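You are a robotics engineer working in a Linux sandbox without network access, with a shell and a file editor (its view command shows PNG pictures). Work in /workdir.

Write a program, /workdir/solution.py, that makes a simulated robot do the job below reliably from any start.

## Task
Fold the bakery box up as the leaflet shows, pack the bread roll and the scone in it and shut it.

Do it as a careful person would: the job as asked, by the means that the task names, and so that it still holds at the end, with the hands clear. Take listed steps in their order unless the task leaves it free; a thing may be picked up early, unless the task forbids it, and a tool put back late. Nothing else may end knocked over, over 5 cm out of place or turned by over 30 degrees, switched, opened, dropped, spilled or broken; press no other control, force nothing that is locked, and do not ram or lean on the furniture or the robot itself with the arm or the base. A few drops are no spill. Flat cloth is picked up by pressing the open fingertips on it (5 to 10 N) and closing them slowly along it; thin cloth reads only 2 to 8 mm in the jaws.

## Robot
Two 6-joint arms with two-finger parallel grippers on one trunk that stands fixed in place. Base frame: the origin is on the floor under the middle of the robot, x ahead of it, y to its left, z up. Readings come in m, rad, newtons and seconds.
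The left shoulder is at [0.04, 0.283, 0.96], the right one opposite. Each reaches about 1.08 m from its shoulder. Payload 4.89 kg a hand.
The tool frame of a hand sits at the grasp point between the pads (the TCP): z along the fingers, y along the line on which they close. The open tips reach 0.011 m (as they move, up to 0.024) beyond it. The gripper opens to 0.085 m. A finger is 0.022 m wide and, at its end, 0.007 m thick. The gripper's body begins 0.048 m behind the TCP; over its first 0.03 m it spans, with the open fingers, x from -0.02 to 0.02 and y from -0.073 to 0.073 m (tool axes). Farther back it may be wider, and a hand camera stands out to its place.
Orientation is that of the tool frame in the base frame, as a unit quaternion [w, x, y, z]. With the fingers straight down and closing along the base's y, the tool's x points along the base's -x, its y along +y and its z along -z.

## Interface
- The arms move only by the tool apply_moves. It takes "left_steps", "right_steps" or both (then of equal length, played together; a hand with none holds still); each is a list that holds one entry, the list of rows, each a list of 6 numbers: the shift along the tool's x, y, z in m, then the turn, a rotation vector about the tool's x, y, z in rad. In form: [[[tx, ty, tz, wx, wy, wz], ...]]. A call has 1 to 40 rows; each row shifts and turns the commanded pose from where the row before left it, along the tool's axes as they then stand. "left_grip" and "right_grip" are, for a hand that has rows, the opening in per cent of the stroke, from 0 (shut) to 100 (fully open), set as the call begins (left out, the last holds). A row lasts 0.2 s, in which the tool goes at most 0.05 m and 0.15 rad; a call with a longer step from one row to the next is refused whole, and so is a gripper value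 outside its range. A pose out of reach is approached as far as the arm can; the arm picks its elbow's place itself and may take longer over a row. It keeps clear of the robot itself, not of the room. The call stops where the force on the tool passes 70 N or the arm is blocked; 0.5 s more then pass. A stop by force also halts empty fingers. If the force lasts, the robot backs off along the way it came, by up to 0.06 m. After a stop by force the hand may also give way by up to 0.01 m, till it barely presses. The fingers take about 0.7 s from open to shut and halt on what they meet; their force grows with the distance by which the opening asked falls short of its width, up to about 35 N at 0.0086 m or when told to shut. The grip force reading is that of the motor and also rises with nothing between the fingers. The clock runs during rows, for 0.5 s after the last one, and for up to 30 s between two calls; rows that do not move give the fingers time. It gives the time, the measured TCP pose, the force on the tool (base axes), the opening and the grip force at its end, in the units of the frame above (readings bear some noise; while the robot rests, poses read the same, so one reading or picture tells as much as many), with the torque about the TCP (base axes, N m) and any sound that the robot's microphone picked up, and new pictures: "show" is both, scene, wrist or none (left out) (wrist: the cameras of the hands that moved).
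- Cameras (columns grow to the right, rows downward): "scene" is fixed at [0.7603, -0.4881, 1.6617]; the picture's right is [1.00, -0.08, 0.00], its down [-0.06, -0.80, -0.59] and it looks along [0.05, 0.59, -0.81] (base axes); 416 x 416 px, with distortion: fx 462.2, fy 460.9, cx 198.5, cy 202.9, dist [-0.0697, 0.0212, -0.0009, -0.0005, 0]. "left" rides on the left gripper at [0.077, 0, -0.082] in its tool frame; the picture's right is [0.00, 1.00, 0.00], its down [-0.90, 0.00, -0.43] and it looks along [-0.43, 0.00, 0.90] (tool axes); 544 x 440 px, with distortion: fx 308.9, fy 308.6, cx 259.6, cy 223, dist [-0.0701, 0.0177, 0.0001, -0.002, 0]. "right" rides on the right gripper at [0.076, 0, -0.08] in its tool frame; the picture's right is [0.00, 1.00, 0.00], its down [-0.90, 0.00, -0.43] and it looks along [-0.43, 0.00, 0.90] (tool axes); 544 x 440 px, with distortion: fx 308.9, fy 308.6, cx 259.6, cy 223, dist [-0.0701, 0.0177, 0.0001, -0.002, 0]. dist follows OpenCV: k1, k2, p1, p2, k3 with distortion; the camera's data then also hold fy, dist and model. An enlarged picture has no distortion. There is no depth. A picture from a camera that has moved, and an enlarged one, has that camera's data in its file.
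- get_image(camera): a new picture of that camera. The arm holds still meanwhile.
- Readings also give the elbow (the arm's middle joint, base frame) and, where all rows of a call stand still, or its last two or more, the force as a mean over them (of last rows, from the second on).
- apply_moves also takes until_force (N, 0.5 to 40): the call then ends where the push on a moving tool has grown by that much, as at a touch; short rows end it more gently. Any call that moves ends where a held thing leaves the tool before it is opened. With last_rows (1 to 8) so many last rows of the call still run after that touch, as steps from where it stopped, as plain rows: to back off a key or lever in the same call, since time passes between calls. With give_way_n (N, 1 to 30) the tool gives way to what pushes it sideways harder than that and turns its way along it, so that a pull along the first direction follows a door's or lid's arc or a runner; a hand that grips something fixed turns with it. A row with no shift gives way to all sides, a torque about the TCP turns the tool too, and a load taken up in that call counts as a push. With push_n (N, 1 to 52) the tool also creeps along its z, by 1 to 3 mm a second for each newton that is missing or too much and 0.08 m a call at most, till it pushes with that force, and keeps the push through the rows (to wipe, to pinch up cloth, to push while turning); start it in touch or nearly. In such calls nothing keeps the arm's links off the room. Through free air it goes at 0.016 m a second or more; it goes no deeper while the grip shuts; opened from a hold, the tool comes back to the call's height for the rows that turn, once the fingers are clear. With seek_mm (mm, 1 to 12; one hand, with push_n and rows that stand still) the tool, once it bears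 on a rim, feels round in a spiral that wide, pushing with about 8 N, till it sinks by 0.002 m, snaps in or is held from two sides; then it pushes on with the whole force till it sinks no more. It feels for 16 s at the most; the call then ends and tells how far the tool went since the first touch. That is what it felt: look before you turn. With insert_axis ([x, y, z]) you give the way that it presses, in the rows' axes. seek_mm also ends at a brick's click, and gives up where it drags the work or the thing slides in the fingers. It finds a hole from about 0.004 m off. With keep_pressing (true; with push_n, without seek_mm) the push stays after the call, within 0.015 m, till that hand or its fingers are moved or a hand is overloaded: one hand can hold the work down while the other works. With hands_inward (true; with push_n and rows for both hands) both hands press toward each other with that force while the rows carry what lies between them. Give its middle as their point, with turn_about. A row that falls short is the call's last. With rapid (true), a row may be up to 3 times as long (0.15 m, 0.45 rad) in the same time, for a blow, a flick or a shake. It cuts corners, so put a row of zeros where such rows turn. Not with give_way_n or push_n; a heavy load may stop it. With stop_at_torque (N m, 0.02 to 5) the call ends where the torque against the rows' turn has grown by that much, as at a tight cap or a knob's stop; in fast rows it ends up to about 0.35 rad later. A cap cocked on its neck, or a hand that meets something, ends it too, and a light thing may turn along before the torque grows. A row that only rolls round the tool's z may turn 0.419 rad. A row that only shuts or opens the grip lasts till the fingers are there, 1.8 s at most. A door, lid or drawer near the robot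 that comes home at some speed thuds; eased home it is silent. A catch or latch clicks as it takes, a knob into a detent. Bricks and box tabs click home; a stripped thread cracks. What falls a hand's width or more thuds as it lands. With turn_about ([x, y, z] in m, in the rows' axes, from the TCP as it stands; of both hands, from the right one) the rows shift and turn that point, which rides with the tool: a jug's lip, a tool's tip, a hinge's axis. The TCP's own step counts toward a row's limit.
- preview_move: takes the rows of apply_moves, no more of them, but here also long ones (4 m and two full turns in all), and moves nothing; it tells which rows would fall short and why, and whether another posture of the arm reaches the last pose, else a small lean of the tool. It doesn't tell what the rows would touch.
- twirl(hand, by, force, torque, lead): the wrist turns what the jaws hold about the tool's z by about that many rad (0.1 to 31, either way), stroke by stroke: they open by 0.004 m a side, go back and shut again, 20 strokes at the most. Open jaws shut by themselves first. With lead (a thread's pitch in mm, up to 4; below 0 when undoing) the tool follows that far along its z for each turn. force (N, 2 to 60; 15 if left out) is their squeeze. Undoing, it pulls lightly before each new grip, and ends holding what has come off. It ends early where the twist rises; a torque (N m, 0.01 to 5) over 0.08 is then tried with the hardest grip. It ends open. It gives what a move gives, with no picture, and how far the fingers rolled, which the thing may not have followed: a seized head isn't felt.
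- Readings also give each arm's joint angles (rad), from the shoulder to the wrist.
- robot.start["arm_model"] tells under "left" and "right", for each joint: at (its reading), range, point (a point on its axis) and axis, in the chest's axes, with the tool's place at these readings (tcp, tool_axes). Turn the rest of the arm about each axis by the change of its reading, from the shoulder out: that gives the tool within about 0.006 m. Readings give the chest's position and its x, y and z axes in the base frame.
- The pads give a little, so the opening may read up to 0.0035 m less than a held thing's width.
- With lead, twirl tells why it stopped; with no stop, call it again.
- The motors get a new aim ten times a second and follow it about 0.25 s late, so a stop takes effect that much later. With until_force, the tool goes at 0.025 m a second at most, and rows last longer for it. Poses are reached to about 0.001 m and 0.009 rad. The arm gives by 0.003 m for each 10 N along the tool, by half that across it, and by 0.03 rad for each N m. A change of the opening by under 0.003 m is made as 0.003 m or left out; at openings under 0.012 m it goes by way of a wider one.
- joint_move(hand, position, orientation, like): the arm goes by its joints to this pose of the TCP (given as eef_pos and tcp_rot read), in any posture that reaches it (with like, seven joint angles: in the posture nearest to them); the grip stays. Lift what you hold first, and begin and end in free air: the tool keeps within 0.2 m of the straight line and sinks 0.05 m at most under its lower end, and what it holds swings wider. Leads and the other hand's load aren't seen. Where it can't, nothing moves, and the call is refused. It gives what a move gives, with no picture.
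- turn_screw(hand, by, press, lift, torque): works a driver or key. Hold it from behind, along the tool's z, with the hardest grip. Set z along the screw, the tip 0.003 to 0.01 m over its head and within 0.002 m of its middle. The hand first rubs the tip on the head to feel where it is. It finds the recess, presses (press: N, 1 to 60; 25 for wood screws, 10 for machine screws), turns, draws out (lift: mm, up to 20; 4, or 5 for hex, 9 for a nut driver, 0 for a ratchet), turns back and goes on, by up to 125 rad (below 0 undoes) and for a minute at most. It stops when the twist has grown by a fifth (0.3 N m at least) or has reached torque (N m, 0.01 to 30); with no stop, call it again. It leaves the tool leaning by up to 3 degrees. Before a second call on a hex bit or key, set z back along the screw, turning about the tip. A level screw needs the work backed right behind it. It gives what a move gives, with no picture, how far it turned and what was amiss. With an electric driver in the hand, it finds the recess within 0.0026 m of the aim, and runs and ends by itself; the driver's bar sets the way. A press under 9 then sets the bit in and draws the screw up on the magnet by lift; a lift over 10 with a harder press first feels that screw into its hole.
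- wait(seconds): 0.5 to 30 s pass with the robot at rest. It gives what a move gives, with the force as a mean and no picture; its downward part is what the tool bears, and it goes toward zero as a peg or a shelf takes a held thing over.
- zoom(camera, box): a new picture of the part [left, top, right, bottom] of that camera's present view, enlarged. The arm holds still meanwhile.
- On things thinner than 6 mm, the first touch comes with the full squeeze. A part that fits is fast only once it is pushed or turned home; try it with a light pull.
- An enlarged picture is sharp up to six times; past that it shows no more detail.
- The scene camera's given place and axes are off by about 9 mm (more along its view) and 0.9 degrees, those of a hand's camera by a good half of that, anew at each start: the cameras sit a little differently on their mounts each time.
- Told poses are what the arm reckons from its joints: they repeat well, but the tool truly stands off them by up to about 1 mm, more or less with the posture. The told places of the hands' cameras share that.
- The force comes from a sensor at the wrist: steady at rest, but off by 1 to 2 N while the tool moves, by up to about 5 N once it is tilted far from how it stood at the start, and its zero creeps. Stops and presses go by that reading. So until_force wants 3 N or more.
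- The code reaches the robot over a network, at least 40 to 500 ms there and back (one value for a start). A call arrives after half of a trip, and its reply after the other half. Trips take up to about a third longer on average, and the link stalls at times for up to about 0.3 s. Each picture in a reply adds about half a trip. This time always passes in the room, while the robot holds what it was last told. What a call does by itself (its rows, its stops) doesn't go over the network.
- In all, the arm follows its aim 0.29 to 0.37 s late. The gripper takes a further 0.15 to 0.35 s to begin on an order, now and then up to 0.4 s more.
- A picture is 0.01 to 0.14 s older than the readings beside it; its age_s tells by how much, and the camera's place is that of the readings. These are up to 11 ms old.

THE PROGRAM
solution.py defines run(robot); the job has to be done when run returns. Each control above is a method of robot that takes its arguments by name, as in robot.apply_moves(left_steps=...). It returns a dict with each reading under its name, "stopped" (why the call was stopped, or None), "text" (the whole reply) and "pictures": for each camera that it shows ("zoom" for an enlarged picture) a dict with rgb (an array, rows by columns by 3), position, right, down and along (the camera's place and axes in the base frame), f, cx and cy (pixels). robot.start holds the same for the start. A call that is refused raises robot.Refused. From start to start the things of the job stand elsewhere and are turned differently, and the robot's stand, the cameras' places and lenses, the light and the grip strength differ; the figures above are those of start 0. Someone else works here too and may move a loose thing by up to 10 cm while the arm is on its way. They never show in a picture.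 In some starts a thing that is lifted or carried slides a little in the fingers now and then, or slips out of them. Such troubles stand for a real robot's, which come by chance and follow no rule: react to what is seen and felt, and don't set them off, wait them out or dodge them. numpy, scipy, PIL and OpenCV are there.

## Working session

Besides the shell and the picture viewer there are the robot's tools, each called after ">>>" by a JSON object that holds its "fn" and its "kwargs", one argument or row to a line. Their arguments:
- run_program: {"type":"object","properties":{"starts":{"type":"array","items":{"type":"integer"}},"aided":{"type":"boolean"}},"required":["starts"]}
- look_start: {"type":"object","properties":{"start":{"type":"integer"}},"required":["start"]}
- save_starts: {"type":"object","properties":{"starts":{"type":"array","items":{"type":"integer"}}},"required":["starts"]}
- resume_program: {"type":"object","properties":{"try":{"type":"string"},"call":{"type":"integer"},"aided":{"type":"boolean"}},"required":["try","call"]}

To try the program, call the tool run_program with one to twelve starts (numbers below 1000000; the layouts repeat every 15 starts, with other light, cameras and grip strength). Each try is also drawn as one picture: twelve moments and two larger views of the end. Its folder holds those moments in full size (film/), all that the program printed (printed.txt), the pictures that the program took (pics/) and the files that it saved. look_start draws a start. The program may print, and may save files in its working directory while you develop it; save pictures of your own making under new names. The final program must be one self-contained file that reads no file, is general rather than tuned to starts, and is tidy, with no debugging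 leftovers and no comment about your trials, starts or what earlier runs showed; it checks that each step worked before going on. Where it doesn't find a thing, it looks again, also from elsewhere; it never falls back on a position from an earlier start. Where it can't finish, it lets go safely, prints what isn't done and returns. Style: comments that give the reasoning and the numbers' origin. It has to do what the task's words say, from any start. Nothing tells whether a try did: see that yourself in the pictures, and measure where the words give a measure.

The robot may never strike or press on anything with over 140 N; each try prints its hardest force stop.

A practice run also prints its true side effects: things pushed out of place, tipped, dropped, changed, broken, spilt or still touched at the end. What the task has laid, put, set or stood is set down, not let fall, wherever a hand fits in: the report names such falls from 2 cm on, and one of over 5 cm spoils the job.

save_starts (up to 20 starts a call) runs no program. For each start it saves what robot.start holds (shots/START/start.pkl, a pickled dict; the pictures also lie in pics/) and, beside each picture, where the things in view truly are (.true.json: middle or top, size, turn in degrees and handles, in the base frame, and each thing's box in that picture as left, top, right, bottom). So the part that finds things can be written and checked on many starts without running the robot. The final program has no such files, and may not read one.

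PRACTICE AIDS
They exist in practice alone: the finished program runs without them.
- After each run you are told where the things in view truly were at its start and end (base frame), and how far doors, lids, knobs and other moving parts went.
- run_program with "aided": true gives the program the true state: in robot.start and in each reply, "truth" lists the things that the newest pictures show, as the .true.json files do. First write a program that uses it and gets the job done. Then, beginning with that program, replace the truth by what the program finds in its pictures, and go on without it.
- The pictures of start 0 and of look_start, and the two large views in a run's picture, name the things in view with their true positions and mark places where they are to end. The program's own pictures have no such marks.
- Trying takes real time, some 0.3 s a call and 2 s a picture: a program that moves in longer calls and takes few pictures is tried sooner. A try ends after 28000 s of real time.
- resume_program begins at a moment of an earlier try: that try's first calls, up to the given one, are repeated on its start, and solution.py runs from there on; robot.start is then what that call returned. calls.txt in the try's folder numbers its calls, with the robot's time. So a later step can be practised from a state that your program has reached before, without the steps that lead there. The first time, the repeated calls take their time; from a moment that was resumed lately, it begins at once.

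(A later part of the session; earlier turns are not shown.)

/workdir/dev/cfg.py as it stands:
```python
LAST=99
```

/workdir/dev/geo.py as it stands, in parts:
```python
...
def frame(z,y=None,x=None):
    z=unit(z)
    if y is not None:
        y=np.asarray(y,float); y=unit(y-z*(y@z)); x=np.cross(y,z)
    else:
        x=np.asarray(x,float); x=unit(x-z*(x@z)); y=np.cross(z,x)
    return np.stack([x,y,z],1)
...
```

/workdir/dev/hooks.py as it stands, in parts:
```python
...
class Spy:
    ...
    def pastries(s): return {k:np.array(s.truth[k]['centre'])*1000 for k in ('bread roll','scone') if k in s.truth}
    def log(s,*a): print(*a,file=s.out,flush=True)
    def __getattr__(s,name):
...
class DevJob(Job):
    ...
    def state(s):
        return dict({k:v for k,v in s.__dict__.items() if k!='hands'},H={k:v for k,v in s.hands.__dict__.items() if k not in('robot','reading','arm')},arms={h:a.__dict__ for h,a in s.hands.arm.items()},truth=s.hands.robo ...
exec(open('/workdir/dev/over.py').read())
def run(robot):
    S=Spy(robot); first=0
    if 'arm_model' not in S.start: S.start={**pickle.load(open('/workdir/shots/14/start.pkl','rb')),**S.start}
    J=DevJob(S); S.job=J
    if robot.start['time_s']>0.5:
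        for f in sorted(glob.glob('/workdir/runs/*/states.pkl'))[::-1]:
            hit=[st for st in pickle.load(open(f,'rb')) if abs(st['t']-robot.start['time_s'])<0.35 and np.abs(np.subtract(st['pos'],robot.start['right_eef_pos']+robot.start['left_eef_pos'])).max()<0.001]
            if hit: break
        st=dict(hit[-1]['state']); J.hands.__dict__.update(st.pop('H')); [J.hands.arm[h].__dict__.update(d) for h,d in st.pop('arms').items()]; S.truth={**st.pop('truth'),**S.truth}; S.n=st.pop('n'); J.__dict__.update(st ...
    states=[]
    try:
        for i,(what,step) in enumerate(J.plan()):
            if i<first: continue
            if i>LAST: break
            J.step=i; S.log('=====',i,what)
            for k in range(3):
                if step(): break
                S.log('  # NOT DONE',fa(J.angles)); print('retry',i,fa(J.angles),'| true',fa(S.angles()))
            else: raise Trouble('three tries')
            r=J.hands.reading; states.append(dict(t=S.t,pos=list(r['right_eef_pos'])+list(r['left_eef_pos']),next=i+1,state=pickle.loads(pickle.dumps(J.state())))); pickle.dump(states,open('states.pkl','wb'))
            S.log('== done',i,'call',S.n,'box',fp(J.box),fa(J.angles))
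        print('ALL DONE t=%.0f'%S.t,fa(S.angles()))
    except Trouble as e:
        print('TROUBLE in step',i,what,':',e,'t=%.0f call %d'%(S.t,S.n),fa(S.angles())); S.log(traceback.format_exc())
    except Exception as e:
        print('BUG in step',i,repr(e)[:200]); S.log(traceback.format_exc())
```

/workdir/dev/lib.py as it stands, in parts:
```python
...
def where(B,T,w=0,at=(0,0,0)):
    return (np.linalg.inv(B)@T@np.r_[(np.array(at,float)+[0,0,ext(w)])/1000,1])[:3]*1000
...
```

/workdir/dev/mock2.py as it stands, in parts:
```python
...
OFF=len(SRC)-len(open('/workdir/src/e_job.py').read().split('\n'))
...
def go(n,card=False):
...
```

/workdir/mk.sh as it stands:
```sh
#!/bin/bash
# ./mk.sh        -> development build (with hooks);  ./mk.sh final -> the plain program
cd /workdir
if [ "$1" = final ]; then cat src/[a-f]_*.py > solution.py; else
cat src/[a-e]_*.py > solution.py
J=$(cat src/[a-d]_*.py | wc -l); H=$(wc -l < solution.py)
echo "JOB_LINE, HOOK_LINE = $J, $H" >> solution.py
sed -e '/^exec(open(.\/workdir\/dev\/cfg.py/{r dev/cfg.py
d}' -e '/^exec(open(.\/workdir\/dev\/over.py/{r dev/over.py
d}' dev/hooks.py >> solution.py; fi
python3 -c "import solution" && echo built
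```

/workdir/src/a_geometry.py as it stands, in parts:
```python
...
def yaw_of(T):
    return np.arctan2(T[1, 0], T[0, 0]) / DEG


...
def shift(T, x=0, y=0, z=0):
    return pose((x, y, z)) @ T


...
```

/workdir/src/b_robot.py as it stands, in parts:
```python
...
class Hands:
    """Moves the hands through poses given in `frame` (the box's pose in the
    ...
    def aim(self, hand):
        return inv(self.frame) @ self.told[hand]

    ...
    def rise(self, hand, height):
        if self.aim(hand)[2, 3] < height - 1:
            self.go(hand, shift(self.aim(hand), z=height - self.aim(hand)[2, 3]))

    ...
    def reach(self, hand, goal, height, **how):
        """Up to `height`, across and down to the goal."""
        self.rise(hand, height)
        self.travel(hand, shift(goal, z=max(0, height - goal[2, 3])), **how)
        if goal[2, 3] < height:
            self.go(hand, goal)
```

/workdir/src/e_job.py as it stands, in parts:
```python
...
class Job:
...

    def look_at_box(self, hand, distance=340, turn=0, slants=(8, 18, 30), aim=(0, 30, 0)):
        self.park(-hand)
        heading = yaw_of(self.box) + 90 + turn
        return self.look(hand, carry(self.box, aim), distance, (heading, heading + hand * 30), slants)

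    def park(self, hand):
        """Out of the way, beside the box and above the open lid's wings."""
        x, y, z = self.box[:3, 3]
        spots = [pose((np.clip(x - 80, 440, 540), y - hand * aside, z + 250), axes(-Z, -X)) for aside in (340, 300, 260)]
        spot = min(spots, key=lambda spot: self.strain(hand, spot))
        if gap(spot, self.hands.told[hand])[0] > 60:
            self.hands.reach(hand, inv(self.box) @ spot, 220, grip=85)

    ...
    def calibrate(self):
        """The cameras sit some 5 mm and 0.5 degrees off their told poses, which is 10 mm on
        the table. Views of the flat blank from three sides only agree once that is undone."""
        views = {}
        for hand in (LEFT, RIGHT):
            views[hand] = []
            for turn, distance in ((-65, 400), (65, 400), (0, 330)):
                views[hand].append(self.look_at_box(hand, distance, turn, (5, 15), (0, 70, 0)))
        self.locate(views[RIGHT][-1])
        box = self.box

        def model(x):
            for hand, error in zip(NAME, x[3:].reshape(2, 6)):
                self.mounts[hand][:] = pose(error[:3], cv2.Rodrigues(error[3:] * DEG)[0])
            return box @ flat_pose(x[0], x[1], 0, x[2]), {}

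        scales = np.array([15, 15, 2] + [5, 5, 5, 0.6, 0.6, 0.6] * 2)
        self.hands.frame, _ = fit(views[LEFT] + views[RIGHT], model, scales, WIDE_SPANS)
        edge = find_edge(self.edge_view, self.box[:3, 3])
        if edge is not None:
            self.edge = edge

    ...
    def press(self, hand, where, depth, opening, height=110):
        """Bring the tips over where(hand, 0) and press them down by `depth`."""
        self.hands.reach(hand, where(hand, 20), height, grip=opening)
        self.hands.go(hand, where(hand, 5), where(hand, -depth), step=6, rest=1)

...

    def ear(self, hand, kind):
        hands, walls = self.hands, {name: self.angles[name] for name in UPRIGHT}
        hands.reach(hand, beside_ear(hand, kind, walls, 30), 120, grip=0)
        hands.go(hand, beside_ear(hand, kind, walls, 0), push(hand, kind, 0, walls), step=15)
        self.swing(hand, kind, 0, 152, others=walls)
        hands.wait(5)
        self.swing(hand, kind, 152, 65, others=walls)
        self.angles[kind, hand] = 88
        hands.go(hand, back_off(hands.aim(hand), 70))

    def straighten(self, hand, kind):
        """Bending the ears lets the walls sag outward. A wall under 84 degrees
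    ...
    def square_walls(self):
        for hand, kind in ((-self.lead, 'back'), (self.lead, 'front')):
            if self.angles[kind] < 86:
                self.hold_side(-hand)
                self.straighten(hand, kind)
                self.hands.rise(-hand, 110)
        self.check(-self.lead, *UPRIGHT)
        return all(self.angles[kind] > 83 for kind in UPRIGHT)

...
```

```bash
cd /workdir; time python3 dev/mock2.py 8 9 10 11 12 13 14c
```

```text
== 8  [625. -23.] -90 1 [662. -23.] -90 1 t 763 calls 326
    back_wall swing  arms -3:pad+/pad+@381.306.278
    hold_side press  arms -16:w2/mid-@406.328.282
== 9  [675.  25.] -90 1 [712.  25.] -90 -1 t 760 calls 325
    find_both_pastries look  Rwall -10:@68.99.34
    back_wall  Lq3lo -4:@381.292
    back_wall swing  arms -3:pad+/pad+@381.306.278
    hold_side press  arms -16:w2/mid-@406.328.282
== 10  [425.  15.] -90 1 [462.  15.] -90 1 t 747 calls 326
    back_wall swing  arms -3:pad+/pad+@381.306.278
    fold_ears ear  Lq3hi -0:@584.398.332
    hold_side press  arms -15:sbox/back-@406.328.282
== 11  [425.  16.] -90 1 [462.  16.] -90 1 t 752 calls 326
    look  Rwall -6:@58.34
    back_wall swing  arms -3:pad+/pad+@381.306.278
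    fold_ears ear  Lq3hi -0:@584.398.332
    hold_side press  arms -15:sbox/back-@406.328.282
== 12  [425.  22.] -90 1 [462.  22.] -90 1 t 752 calls 326
    back_wall swing  arms -3:pad+/pad+@381.306.278
    fold_ears ear  Lq3hi -1:@584.398.332
    hold_side press  arms -15:sbox/back-@406.328.282
== 13  [575. -24.] -90 1 [612. -24.] -90 1 t 745 calls 325
    back_wall swing  arms -3:pad+/pad+@381.306.278
    hold_side press  arms -16:w2/mid-@406.328.282
== 14  [425.  13.] -90 1 [462.  13.] -90 1 t 749 calls 326
    look  Rwall -1:@58.34
    bring_to drag  R>base -4:pad+@263.254.221 R>TABLE -5:pad-@266.254.220 R>low -4:pad+@263.254.221 R>F -4:pad-@263.254.221 R>lfe -4:pad+@263.254.221 R>lid -12:sbox@574.254.221 R>B 2:mid-@574.254.221
    bring_to drag feel_table  R>base -3:pad+@263.254.217 R>TABLE -2:pad-@263.254.217
    back_wall press  R>base -4:pad+@381.291.283 R>F 2:back-@381.291.283 R>TABLE -8:pad-@381.305.283
    back_wall  R>base -4:pad-@381.296 R>TABLE -7:pad+@381.296 R>F -5:knuck-@381.293 L>B -0:pad+@381.303 L>TABLE -0:pad+@381.303 L>lid 1:pad+@381.303 L>llw -3:mid-@381.310 L>lbe 3:pad+@381.310
    back_wall swing  arms -3:pad+/pad+@381.306.278 L>B 4:pad+@381.306.278 L>TABLE 5:pad+@381.306.278
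    front_wall  R>F -4:pad+@387.320
    front_wall press  L>base -3:pad+@387.318.283 L>TABLE -8:pad-@387.318.283 L>low -0:back+@387.318.283
    front_wall swing  R>F -4:pad-@387.321.278
    fold_ears hold_side press  L>low -3:pad+@583.396.328 L>base -4:pad-@583.396.328 L>TABLE -7:pad-@583.396.328 R>row -3:pad-@584.396.328 R>base -4:pad+@584.396.328 R>TABLE -8:pad+@584.396.328
    fold_ears ear  R>rbe -4:back+@583.398.333 R>rfe -3:pad-@583.398.333 Lq3hi -0:@584.398.332 L>lbe -3:back-@584.398.333 L>lfe -3:pad+@584.398.333
    fold_ears ear swing  R>rbe -4:pad+@583.398.334 R>rfe -4:pad+@583.398.334 R>F 5:knuck-@583.398.334 L>lbe -4:pad-@584.398.334 L>lfe -4:pad+@584.398.334 L>F 5:knuck+@584.398.334
    hold_side press  arms -15:sbox/back-@406.328.282 R>row -3:pad-@406.328.283 R>base -4:pad+@406.328.283 R>TABLE -7:pad+@406.328.283 L>llw 2:knuck-@406.328.282 L>low -3:pad+@406.328.283 L>base -4:pad-@406.328.283 L>TABLE -7:pad-@406.328.283
    straighten swing  L>llw -17:coup-@407.348.278 L>lid -12:mid-@407.348.278 L>B -4:pad-@407.348.278 L>tuck -3:coup-@407.348.278 L>lbe 5:back+@407.348.278 R>F -4:pad-@407.348.278
      L>lwt 2:pad-@566 L>low 2:pad-@566 L>liw 5:pad-@566 L>lfe 5:pad-@566
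    fold_side hold_side press  L>low -3:pad+@586.414.328 L>base -4:pad-@586.414.328 L>TABLE -7:pad-@586.414.328 R>base -4:pad+@587.414.328 R>TABLE -7:pad+@587.414.328 R>rwt 4:mid-@587.414.328 R>row 4:mid-@587.414.328 R>riw 4:mid+@587.414.328
    fold_side side_wall  R>TABLE 6:mid-@586.415.359 R>riw -4:pad+@586.415.362 R>rbe 3:pad-@586.415.370 R>rfe 3:pad-@586.415.370 L>TABLE 6:mid+@587.415.359 L>liw -4:pad-@587.415.362 L>lbe 3:pad+@587.415.370 L>lfe 3:pad+@587.415.370
    fold_side side_wall press  R>riw -3:pad+@586.415.376 R>rwt -3:pad-@586.415.376 R>row -3:pad-@586.415.376 L>liw -3:pad-@587.415.376 L>lwt -3:pad+@587.415.376 L>low -3:pad+@587.415.376
    pack  R>lid 2:sbox@589.475 R>liw 3:knuck+@589.475 R>lwt 3:knuck+@589.475 R>low 3:knuck+@589.475 R>riw 2:back-@590.477 R>rwt 2:back-@590.477 R>row 3:knuck-@590.475
    hold_lid  L>tuck -8:knuck+@552.493 L>lid 1:pad+@552.493 R>tuck -5:knuck-@561.493
    wing  R>rlw -2:pad+@553.501 L>llw -2:pad-@562.501
    wing swing  R>rlw -4:pad+@553.502.278 L>llw -4:pad-@562.502.278
    hold_rim  L>lwt -3:pad-@563.516 L>low -3:pad-@563.516 L>liw -0:pad-@563.516 L>lfe -2:pad-@563.516 L>lbe 1:pad+@563.516 L>F 5:back-@563.516
    flap  R>tuck -4:pad-@564.524 R>lid -4:pad+@564.524
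    tuck  R>tuck -11:mid-@565.538 R>lid -4:pad+@565.537 R>F 1:pad+@565.544
real	5m12.570s
user	4m46.334s
sys	0m25.463s
```

```bash
cd /workdir; cat > /tmp/t9.py <<'E'
import sys,traceback; sys.argv=['x']; exec(open('/workdir/dev/mock2.py').read())
_t=Hands.travel
def tr(s,hand,goal,**k):
    try: return _t(s,hand,goal,**k)
    except Trouble:
        print([ (f.function,f.lineno-OFF) for f in inspect.stack() if f.filename=='ALL'],hand,s.frame[:3,3].round(),round(yaw_of(s.frame)),goal[:3,3].round()); raise
Hands.travel=tr
go(4)
E
python3 /tmp/t9.py; sed -n 44,60p src/e_job.py
```

```text
[('reach', -483), ('look', 34), ('look_at_box', 41), ('calibrate', 138), ('set_up', 264)] 1 [664. 126. 737.] -45 [ 20.  80. 302.]
== 4  TROUBLE a pose is out of the right arm's reach in draw the blank to the table's edge t 69 calls 32
        """Out of the way, beside the box and above the open lid's wings."""
        x, y, z = self.box[:3, 3]
        spots = [pose((np.clip(x - 80, 440, 540), y - hand * aside, z + 250), axes(-Z, -X)) for aside in (340, 300, 260)]
        spot = min(spots, key=lambda spot: self.strain(hand, spot))
        if gap(spot, self.hands.told[hand])[0] > 60:
            self.hands.reach(hand, inv(self.box) @ spot, 220, grip=85)

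    def survey(self):
        """Find the blank, the table and the pastries."""
        hands = self.hands
        # The hands start some 0.3 m above the work; from 0.15 m higher a camera takes in half the table.
        level = np.mean([hands.told[hand][2, 3] for hand in NAME]) - 280
        for ahead in (650, 800, 500):
            hands.frame = flat_pose(ahead, 0, level, 0)
            views = [self.look(hand, np.array([ahead, -hand * 230, level]), 500, (0,), (10, 20, 30), 350)
                     for hand in NAME]
            score, box = max((search_card([view], {}, shift(hands.frame, z=z), 400, range(0, 360, 6))
```

```bash
cd /workdir; python3 - <<'E'
p='src/e_job.py'; s=open(p).read()
s=s.replace("distance, turn, (5, 15), (0, 70, 0))","distance, turn, (5, 15, 25, 35), (0, 70, 0))")
s=s.replace("slants=(8, 18, 30), aim","slants=(8, 18, 30, 40), aim")
s=s.replace("""    def ear(self, hand, kind):""","""    def leave_side(self, hand):
        self.hands.rise(hand, 110)
        self.hands.go(hand, shift(self.hands.aim(hand), hand * 90))

    def ear(self, hand, kind):""")
s=s.replace("""                self.straighten(hand, kind)
                self.hands.rise(-hand, 110)""","""                self.straighten(hand, kind)
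                self.leave_side(-hand)""")
open(p,'w').write(s)
E
./mk.sh; (python3 dev/mock2.py 4 > /tmp/m4.txt &  python3 dev/mock2.py 0; wait; cat /tmp/m4.txt)
```

```text
built
== 0  [642.  41.] -45 1 [627. 190.] -75 -1 t 781 calls 328
    back_wall swing  arms -3:pad+/pad+@385.306.278
    hold_side press  arms -15:sbox/back-@410.328.282
== 4  [639. 101.] -45 1 [561. 313.] -75 -1 t 774 calls 327
    back_wall swing  arms -3:pad+/pad+@385.306.278
    hold_side press  arms -15:w2/mid-@410.328.282
```

```bash
cd /workdir; python3 - <<'E'
p='src/e_job.py'; s=open(p).read()
s=s.replace('''        self.hands.reach(hand, where(hand, 20), height, grip=opening)
''','''        if self.hands.aim(-hand)[2, 3] > 170:  # it has just had a look
            self.park(-hand)
        self.hands.reach(hand, where(hand, 20), height, grip=opening)
''')
open(p,'w').write(s)
E
./mk.sh; python3 dev/mock2.py 5
```

```text
built
== 5  [525.  24.] -90 1 [562.  24.] -90 1 t 766 calls 330
    back_wall swing  arms -3:pad+/pad+@387.308.278
```

>>> {"fn": "run_program", "kwargs": {
  "starts": [14,0,9,5],
  "aided": true
}}

```text
start 14: the program ran to its end; ended at 28 s after 16 calls; force stops 0; side effects: none; picture: runs/038_start14/film.png
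truly, at the start (base frame, m): bakery box middle [0.537, 0.013, 0.741], turned -83.0 degrees; bread roll middle [0.679, -0.282, 0.768], turned -90.0 degrees; bakery box inside top [0.541, 0.014, 0.742], turned -83.0 degrees; scone middle [0.679, -0.378, 0.768], turned -90.0 degrees; bakery box left wall top middle [0.521, 0.149, 0.741], turned to -0.0 degrees (shut 90.0, open 0.0); bakery box left outer wall middle [0.524, 0.12, 0.741], turned to -0.0 degrees (shut 90.0, open 0.0); bakery box left inner wall middle [0.517, 0.178, 0.741], turned to -0.0 degrees (shut 90.0, open 0.0); bakery box left back ear middle [0.601, 0.122, 0.741], turned to 0.0 degrees (shut 90.0, open 0.0); bakery box left front ear middle [0.45, 0.104, 0.741], turned to -0.0 degrees (shut 90.0, open 0.0); bakery box back wall middle [0.615, 0.022, 0.741], turned to -0.0 degrees (shut 90.0, open 0.0); bakery box left lid wing middle [0.681, 0.124, 0.741], turned to 0.0 degrees (shut 90.0, open 0.0); bakery box front wall middle [0.46, 0.004, 0.741], turned to 0.0 degrees (shut 90.0, open 0.0); bakery box lid middle [0.691, 0.032, 0.741], turned to -0.0 degrees (shut 90.0, open 0.0); bakery box right back ear middle [0.625, -0.078, 0.741], turned to 0.0 degrees (shut 90.0, open 0.0); bakery box right outer wall middle [0.55, -0.094, 0.741], turned to -0.0 degrees (shut 90.0, open 0.0); bakery box tuck flap middle [0.764, 0.041, 0.741], turned to -0.0 degrees (shut 90.0, open 0.0)
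truly, at the end (base frame, m): bakery box middle [0.537, 0.013, 0.741], turned -83.0 degrees; bread roll middle [0.679, -0.282, 0.768], turned -90.0 degrees; bakery box inside top [0.541, 0.014, 0.742], turned -83.0 degrees; scone middle [0.679, -0.378, 0.768], turned -90.0 degrees; bakery box left inner wall middle [0.517, 0.178, 0.741], turned to -0.0 degrees (shut 90.0, open 0.0); bakery box left wall top middle [0.521, 0.149, 0.741], turned to -0.0 degrees (shut 90.0, open 0.0); bakery box left outer wall middle [0.524, 0.12, 0.741], turned to -0.0 degrees (shut 90.0, open 0.0); cooling board middle [0.679, -0.33, 0.745], turned -180.0 degrees; bakery box left front ear middle [0.45, 0.104, 0.741], turned to -0.0 degrees (shut 90.0, open 0.0); bakery box left back ear middle [0.601, 0.122, 0.741], turned to 0.0 degrees (shut 90.0, open 0.0); bakery box right inner wall middle [0.557, -0.152, 0.741], turned to -0.0 degrees (shut 90.0, open 0.0); bakery box left lid wing middle [0.681, 0.124, 0.741], turned to 0.0 degrees (shut 90.0, open 0.0); bakery box right wall top middle [0.554, -0.123, 0.741], turned to -0.0 degrees (shut 90.0, open 0.0); bakery box right outer wall middle [0.55, -0.094, 0.741], turned to -0.0 degrees (shut 90.0, open 0.0); bakery box right back ear middle [0.625, -0.078, 0.741], turned to 0.0 degrees (shut 90.0, open 0.0); bakery box front wall middle [0.46, 0.004, 0.741], turned to 0.0 degrees (shut 90.0, open 0.0)
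truly, parts that move: bakery box left wall top turns from 90 (shut) to 0 (open) degrees: -0 at the start, -0 to -0 on the way, -0 at the end; bakery box left outer wall turns from 90 (shut) to 0 (open) degrees: -0 at the start, -0 to -0 on the way, -0 at the end; bakery box left inner wall turns from 90 (shut) to 0 (open) degrees: -0 at the start, -0 to -0 on the way, -0 at the end; bakery box left back ear turns from 90 (shut) to 0 (open) degrees: 0 at the start, 0 to 0 on the way, 0 at the end; bakery box left front ear turns from 90 (shut) to 0 (open) degrees: -0 at the start, -0 to -0 on the way, -0 at the end; bakery box back wall turns from 90 (shut) to 0 (open) degrees: -0 at the start, -0 to -0 on the way, -0 at the end; bakery box left lid wing turns from 90 (shut) to 0 (open) degrees: 0 at the start, 0 to 0 on the way, 0 at the end; bakery box front wall turns from 90 (shut) to 0 (open) degrees: 0 at the start, 0 to 0 on the way, 0 at the end
BUG in step 0 PicklingError("Can't pickle <class '<run_path>.View'>: import of module '<run_path>' failed")

start 0: the program ran to its end; ended at 28 s after 16 calls; force stops 0; side effects: none; picture: runs/038_start0/film.png
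truly, at the start (base frame, m): bakery box middle [0.77, 0.078, 0.741], turned -53.0 degrees; bread roll middle [1.024, -0.138, 0.768], turned 108.0 degrees; bakery box inside top [0.773, 0.08, 0.742], turned -53.0 degrees; scone middle [0.994, -0.047, 0.768], turned 108.0 degrees; bakery box left inner wall middle [0.67, 0.21, 0.741], turned to -0.0 degrees (shut 90.0, open 0.0); bakery box left wall top middle [0.687, 0.187, 0.741], turned to -0.0 degrees (shut 90.0, open 0.0); bakery box left front ear middle [0.648, 0.112, 0.741], turned to -0.0 degrees (shut 90.0, open 0.0); bakery box left outer wall middle [0.705, 0.164, 0.741], turned to -0.0 degrees (shut 90.0, open 0.0); bakery box left back ear middle [0.77, 0.204, 0.741], turned to 0.0 degrees (shut 90.0, open 0.0); bakery box front wall middle [0.708, 0.031, 0.741], turned to 0.0 degrees (shut 90.0, open 0.0); bakery box right front ear middle [0.77, -0.048, 0.741], turned to -0.0 degrees (shut 90.0, open 0.0); bakery box left lid wing middle [0.839, 0.246, 0.741], turned to 0.0 degrees (shut 90.0, open 0.0); bakery box back wall middle [0.832, 0.125, 0.741], turned to -0.0 degrees (shut 90.0, open 0.0); bakery box right outer wall middle [0.835, -0.008, 0.741], turned to -0.0 degrees (shut 90.0, open 0.0); bakery box right wall top middle [0.853, -0.032, 0.741], turned to -0.0 degrees (shut 90.0, open 0.0); bakery box lid middle [0.893, 0.171, 0.741], turned to -0.0 degrees (shut 90.0, open 0.0)
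truly, at the end (base frame, m): bakery box middle [0.77, 0.078, 0.741], turned -53.0 degrees; bread roll middle [1.024, -0.138, 0.768], turned 108.0 degrees; bakery box inside top [0.773, 0.08, 0.742], turned -53.0 degrees; scone middle [0.994, -0.047, 0.768], turned 108.0 degrees; cooling board middle [1.009, -0.093, 0.745], turned 18.0 degrees; bakery box right inner wall middle [0.87, -0.054, 0.741], turned to -0.0 degrees (shut 90.0, open 0.0); bakery box left inner wall middle [0.67, 0.21, 0.741], turned to -0.0 degrees (shut 90.0, open 0.0); bakery box right wall top middle [0.853, -0.032, 0.741], turned to -0.0 degrees (shut 90.0, open 0.0); bakery box left wall top middle [0.687, 0.187, 0.741], turned to -0.0 degrees (shut 90.0, open 0.0); bakery box right front ear middle [0.77, -0.048, 0.741], turned to -0.0 degrees (shut 90.0, open 0.0); bakery box right outer wall middle [0.835, -0.008, 0.741], turned to -0.0 degrees (shut 90.0, open 0.0); bakery box left outer wall middle [0.705, 0.164, 0.741], turned to -0.0 degrees (shut 90.0, open 0.0); bakery box right back ear middle [0.892, 0.044, 0.741], turned to 0.0 degrees (shut 90.0, open 0.0); bakery box left back ear middle [0.77, 0.204, 0.741], turned to 0.0 degrees (shut 90.0, open 0.0); bakery box left front ear middle [0.648, 0.112, 0.741], turned to -0.0 degrees (shut 90.0, open 0.0); bakery box left lid wing middle [0.839, 0.246, 0.741], turned to 0.0 degrees (shut 90.0, open 0.0)
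truly, parts that move: bakery box left inner wall turns from 90 (shut) to 0 (open) degrees: -0 at the start, -0 to -0 on the way, -0 at the end; bakery box left wall top turns from 90 (shut) to 0 (open) degrees: -0 at the start, -0 to -0 on the way, -0 at the end; bakery box left front ear turns from 90 (shut) to 0 (open) degrees: -0 at the start, -0 to -0 on the way, -0 at the end; bakery box left outer wall turns from 90 (shut) to 0 (open) degrees: -0 at the start, -0 to -0 on the way, -0 at the end; bakery box left back ear turns from 90 (shut) to 0 (open) degrees: 0 at the start, 0 to 0 on the way, 0 at the end; bakery box front wall turns from 90 (shut) to 0 (open) degrees: 0 at the start, 0 to 0 on the way, 0 at the end; bakery box right front ear turns from 90 (shut) to 0 (open) degrees: -0 at the start, -0 to -0 on the way, -0 at the end; bakery box left lid wing turns from 90 (shut) to 0 (open) degrees: 0 at the start, 0 to 0 on the way, 0 at the end
BUG in step 0 PicklingError("Can't pickle <class '<run_path>.View'>: import of module '<run_path>' failed")

start 9: the program ran to its end; ended at 25 s after 15 calls; force stops 0; side effects: none; picture: runs/038_start9/film.png
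truly, at the start (base frame, m): bakery box middle [0.795, -0.09, 0.741], turned -74.0 degrees; bread roll middle [0.902, -0.337, 0.768], turned -68.0 degrees; bakery box inside top [0.799, -0.089, 0.742], turned -74.0 degrees; scone middle [0.937, -0.426, 0.768], turned -68.0 degrees; bakery box left front ear middle [0.694, -0.015, 0.741], turned to -0.0 degrees (shut 90.0, open 0.0); bakery box left inner wall middle [0.749, 0.069, 0.741], turned to -0.0 degrees (shut 90.0, open 0.0); bakery box left wall top middle [0.757, 0.042, 0.741], turned to -0.0 degrees (shut 90.0, open 0.0); bakery box left outer wall middle [0.765, 0.014, 0.741], turned to -0.0 degrees (shut 90.0, open 0.0); bakery box front wall middle [0.721, -0.112, 0.741], turned to 0.0 degrees (shut 90.0, open 0.0); bakery box left back ear middle [0.84, 0.028, 0.741], turned to 0.0 degrees (shut 90.0, open 0.0); bakery box back wall middle [0.87, -0.068, 0.741], turned to -0.0 degrees (shut 90.0, open 0.0); bakery box right front ear middle [0.75, -0.208, 0.741], turned to -0.0 degrees (shut 90.0, open 0.0); bakery box left lid wing middle [0.919, 0.043, 0.741], turned to 0.0 degrees (shut 90.0, open 0.0); bakery box right outer wall middle [0.826, -0.194, 0.741], turned to -0.0 degrees (shut 90.0, open 0.0); bakery box right wall top middle [0.834, -0.222, 0.741], turned to -0.0 degrees (shut 90.0, open 0.0); bakery box lid middle [0.944, -0.046, 0.741], turned to -0.0 degrees (shut 90.0, open 0.0)
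truly, at the end (base frame, m): bakery box middle [0.795, -0.09, 0.741], turned -74.0 degrees; bread roll middle [0.902, -0.337, 0.768], turned -68.0 degrees; bakery box inside top [0.799, -0.089, 0.742], turned -74.0 degrees; scone middle [0.937, -0.426, 0.768], turned -68.0 degrees; cooling board middle [0.919, -0.382, 0.745], turned -158.0 degrees; bakery box left inner wall middle [0.749, 0.069, 0.741], turned to -0.0 degrees (shut 90.0, open 0.0); bakery box right inner wall middle [0.842, -0.249, 0.741], turned to -0.0 degrees (shut 90.0, open 0.0); bakery box left wall top middle [0.757, 0.042, 0.741], turned to -0.0 degrees (shut 90.0, open 0.0); bakery box right wall top middle [0.834, -0.222, 0.741], turned to -0.0 degrees (shut 90.0, open 0.0); bakery box right front ear middle [0.75, -0.208, 0.741], turned to -0.0 degrees (shut 90.0, open 0.0); bakery box left front ear middle [0.694, -0.015, 0.741], turned to -0.0 degrees (shut 90.0, open 0.0); bakery box right outer wall middle [0.826, -0.194, 0.741], turned to -0.0 degrees (shut 90.0, open 0.0); bakery box left outer wall middle [0.765, 0.014, 0.741], turned to -0.0 degrees (shut 90.0, open 0.0); bakery box right back ear middle [0.897, -0.165, 0.741], turned to 0.0 degrees (shut 90.0, open 0.0)
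truly, parts that move: bakery box left front ear turns from 90 (shut) to 0 (open) degrees: -0 at the start, -0 to -0 on the way, -0 at the end; bakery box left inner wall turns from 90 (shut) to 0 (open) degrees: -0 at the start, -0 to -0 on the way, -0 at the end; bakery box left wall top turns from 90 (shut) to 0 (open) degrees: -0 at the start, -0 to -0 on the way, -0 at the end; bakery box left outer wall turns from 90 (shut) to 0 (open) degrees: -0 at the start, -0 to -0 on the way, -0 at the end; bakery box front wall turns from 90 (shut) to 0 (open) degrees: 0 at the start, 0 to 0 on the way, 0 at the end; bakery box left back ear turns from 90 (shut) to 0 (open) degrees: 0 at the start, 0 to 0 on the way, 0 at the end; bakery box back wall turns from 90 (shut) to 0 (open) degrees: -0 at the start, -0 to -0 on the way, -0 at the end; bakery box right front ear turns from 90 (shut) to 0 (open) degrees: -0 at the start, -0 to -0 on the way, -0 at the end
BUG in step 0 PicklingError("Can't pickle <class '<run_path>.View'>: import of module '<run_path>' failed")

start 5: the program ran to its end; ended at 26 s after 15 calls; force stops 0; side effects: none; picture: runs/038_start5/film.png
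truly, at the start (base frame, m): bakery box middle [0.674, -0.026, 0.741], turned -5.0 degrees; bread roll middle [0.802, -0.372, 0.768], turned 139.0 degrees; bakery box inside top [0.674, -0.022, 0.742], turned -5.0 degrees; scone middle [0.73, -0.309, 0.768], turned 139.0 degrees; bakery box left lid wing middle [0.596, 0.138, 0.741], turned to 0.0 degrees (shut 90.0, open 0.0); bakery box lid middle [0.687, 0.129, 0.741], turned to -0.0 degrees (shut 90.0, open 0.0); bakery box left back ear middle [0.581, 0.059, 0.741], turned to 0.0 degrees (shut 90.0, open 0.0); bakery box tuck flap middle [0.694, 0.202, 0.741], turned to -0.0 degrees (shut 90.0, open 0.0); bakery box back wall middle [0.681, 0.052, 0.741], turned to -0.0 degrees (shut 90.0, open 0.0); bakery box right lid wing middle [0.78, 0.122, 0.741], turned to 0.0 degrees (shut 90.0, open 0.0); bakery box left outer wall middle [0.566, -0.016, 0.741], turned to -0.0 degrees (shut 90.0, open 0.0); bakery box left wall top middle [0.537, -0.014, 0.741], turned to -0.0 degrees (shut 90.0, open 0.0); bakery box right back ear middle [0.781, 0.042, 0.741], turned to 0.0 degrees (shut 90.0, open 0.0); bakery box left inner wall middle [0.509, -0.011, 0.741], turned to -0.0 degrees (shut 90.0, open 0.0); bakery box right outer wall middle [0.782, -0.035, 0.741], turned to -0.0 degrees (shut 90.0, open 0.0); bakery box left front ear middle [0.567, -0.093, 0.741], turned to -0.0 degrees (shut 90.0, open 0.0)
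truly, at the end (base frame, m): bakery box middle [0.674, -0.026, 0.741], turned -5.0 degrees; bread roll middle [0.802, -0.372, 0.768], turned 139.0 degrees; bakery box inside top [0.674, -0.022, 0.742], turned -5.0 degrees; scone middle [0.73, -0.309, 0.768], turned 139.0 degrees; bakery box left lid wing middle [0.596, 0.138, 0.741], turned to 0.0 degrees (shut 90.0, open 0.0); bakery box tuck flap middle [0.694, 0.202, 0.741], turned to -0.0 degrees (shut 90.0, open 0.0); bakery box lid middle [0.687, 0.129, 0.741], turned to -0.0 degrees (shut 90.0, open 0.0); cooling board middle [0.766, -0.34, 0.745], turned 49.0 degrees; bakery box left back ear middle [0.581, 0.059, 0.741], turned to 0.0 degrees (shut 90.0, open 0.0); bakery box back wall middle [0.681, 0.052, 0.741], turned to -0.0 degrees (shut 90.0, open 0.0); bakery box right lid wing middle [0.78, 0.122, 0.741], turned to 0.0 degrees (shut 90.0, open 0.0); bakery box left inner wall middle [0.509, -0.011, 0.741], turned to -0.0 degrees (shut 90.0, open 0.0); bakery box left wall top middle [0.537, -0.014, 0.741], turned to -0.0 degrees (shut 90.0, open 0.0); bakery box left outer wall middle [0.566, -0.016, 0.741], turned to -0.0 degrees (shut 90.0, open 0.0); bakery box right front ear middle [0.768, -0.11, 0.741], turned to -0.0 degrees (shut 90.0, open 0.0); bakery box front wall middle [0.667, -0.103, 0.741], turned to 0.0 degrees (shut 90.0, open 0.0)
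truly, parts that move: bakery box left lid wing turns from 90 (shut) to 0 (open) degrees: 0 at the start, 0 to 0 on the way, 0 at the end; bakery box lid turns from 90 (shut) to 0 (open) degrees: -0 at the start, -0 to -0 on the way, -0 at the end; bakery box left back ear turns from 90 (shut) to 0 (open) degrees: 0 at the start, 0 to 0 on the way, 0 at the end; bakery box tuck flap turns from 90 (shut) to 0 (open) degrees: -0 at the start, -0 to -0 on the way, -0 at the end; bakery box back wall turns from 90 (shut) to 0 (open) degrees: -0 at the start, -0 to -0 on the way, -0 at the end; bakery box right lid wing turns from 90 (shut) to 0 (open) degrees: 0 at the start, 0 to 0 on the way, 0 at the end; bakery box left outer wall turns from 90 (shut) to 0 (open) degrees: -0 at the start, -0 to -0 on the way, -0 at the end; bakery box left wall top turns from 90 (shut) to 0 (open) degrees: -0 at the start, -0 to -0 on the way, -0 at the end
BUG in step 0 PicklingError("Can't pickle <class '<run_path>.View'>: import of module '<run_path>' failed")
```

```bash
cd /workdir; sed -i "s/if k!='hands'},H=/if k not in('hands','edge_view')},H=/; s/if i<first: continue/if i<first: continue/" dev/hooks.py
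python3 - <<'E'
p='/workdir/dev/hooks.py'; s=open(p).read()
s=s.replace("""states.append(dict(t=S.t,pos=list(r['right_eef_pos'])+list(r['left_eef_pos']),next=i+1,state=pickle.loads(pickle.dumps(J.state())))); pickle.dump(states,open('states.pkl','wb'))""",
"""S.keep(states,dict(t=S.t,pos=list(r['right_eef_pos'])+list(r['left_eef_pos']),next=i+1,state=J.state()))""")
s=s.replace("""    def log(s,*a)""","""    def keep(s,states,st):
        try: states.append(pickle.loads(pickle.dumps(st))); pickle.dump(states,open('states.pkl','wb'))
        except Exception as e: s.log('  # no state',repr(e))
    def log(s,*a)""")
open(p,'w').write(s)
E
./mk.sh; grep -n "edge_view" dev/hooks.py | cut -c1-120; grep -h '#' runs/038_*/trace.txt | cut -c1-200
```

```text
built
63:        return dict({k:v for k,v in s.__dict__.items() if k not in('hands','edge_view')},H={k:v for k,v in s.hands.__
  # survey box err (0.0 6.6 -20.8 y-0.8) edge err -2.7 z-20.8 y-0.13
  # pastries [[1045. -129.  749.]
  # PASTRIES WRONG
  # survey box err (0.6 12.3 -0.8 y-0.8) edge err 13.2 z-0.8 y-0.66
  # pastries [[ 675. -279.  769.]
  # survey box err (0.7 1.3 -0.8 y-0.5) edge err -2.1 z-0.8 y-0.42
  # pastries [[ 801. -373.  769.]
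  # survey box err (-6.8 -1.6 2.6 y-0.2) edge err 1.8 z2.6 y-0.31
  # pastries [[ 890. -332.  773.]
```

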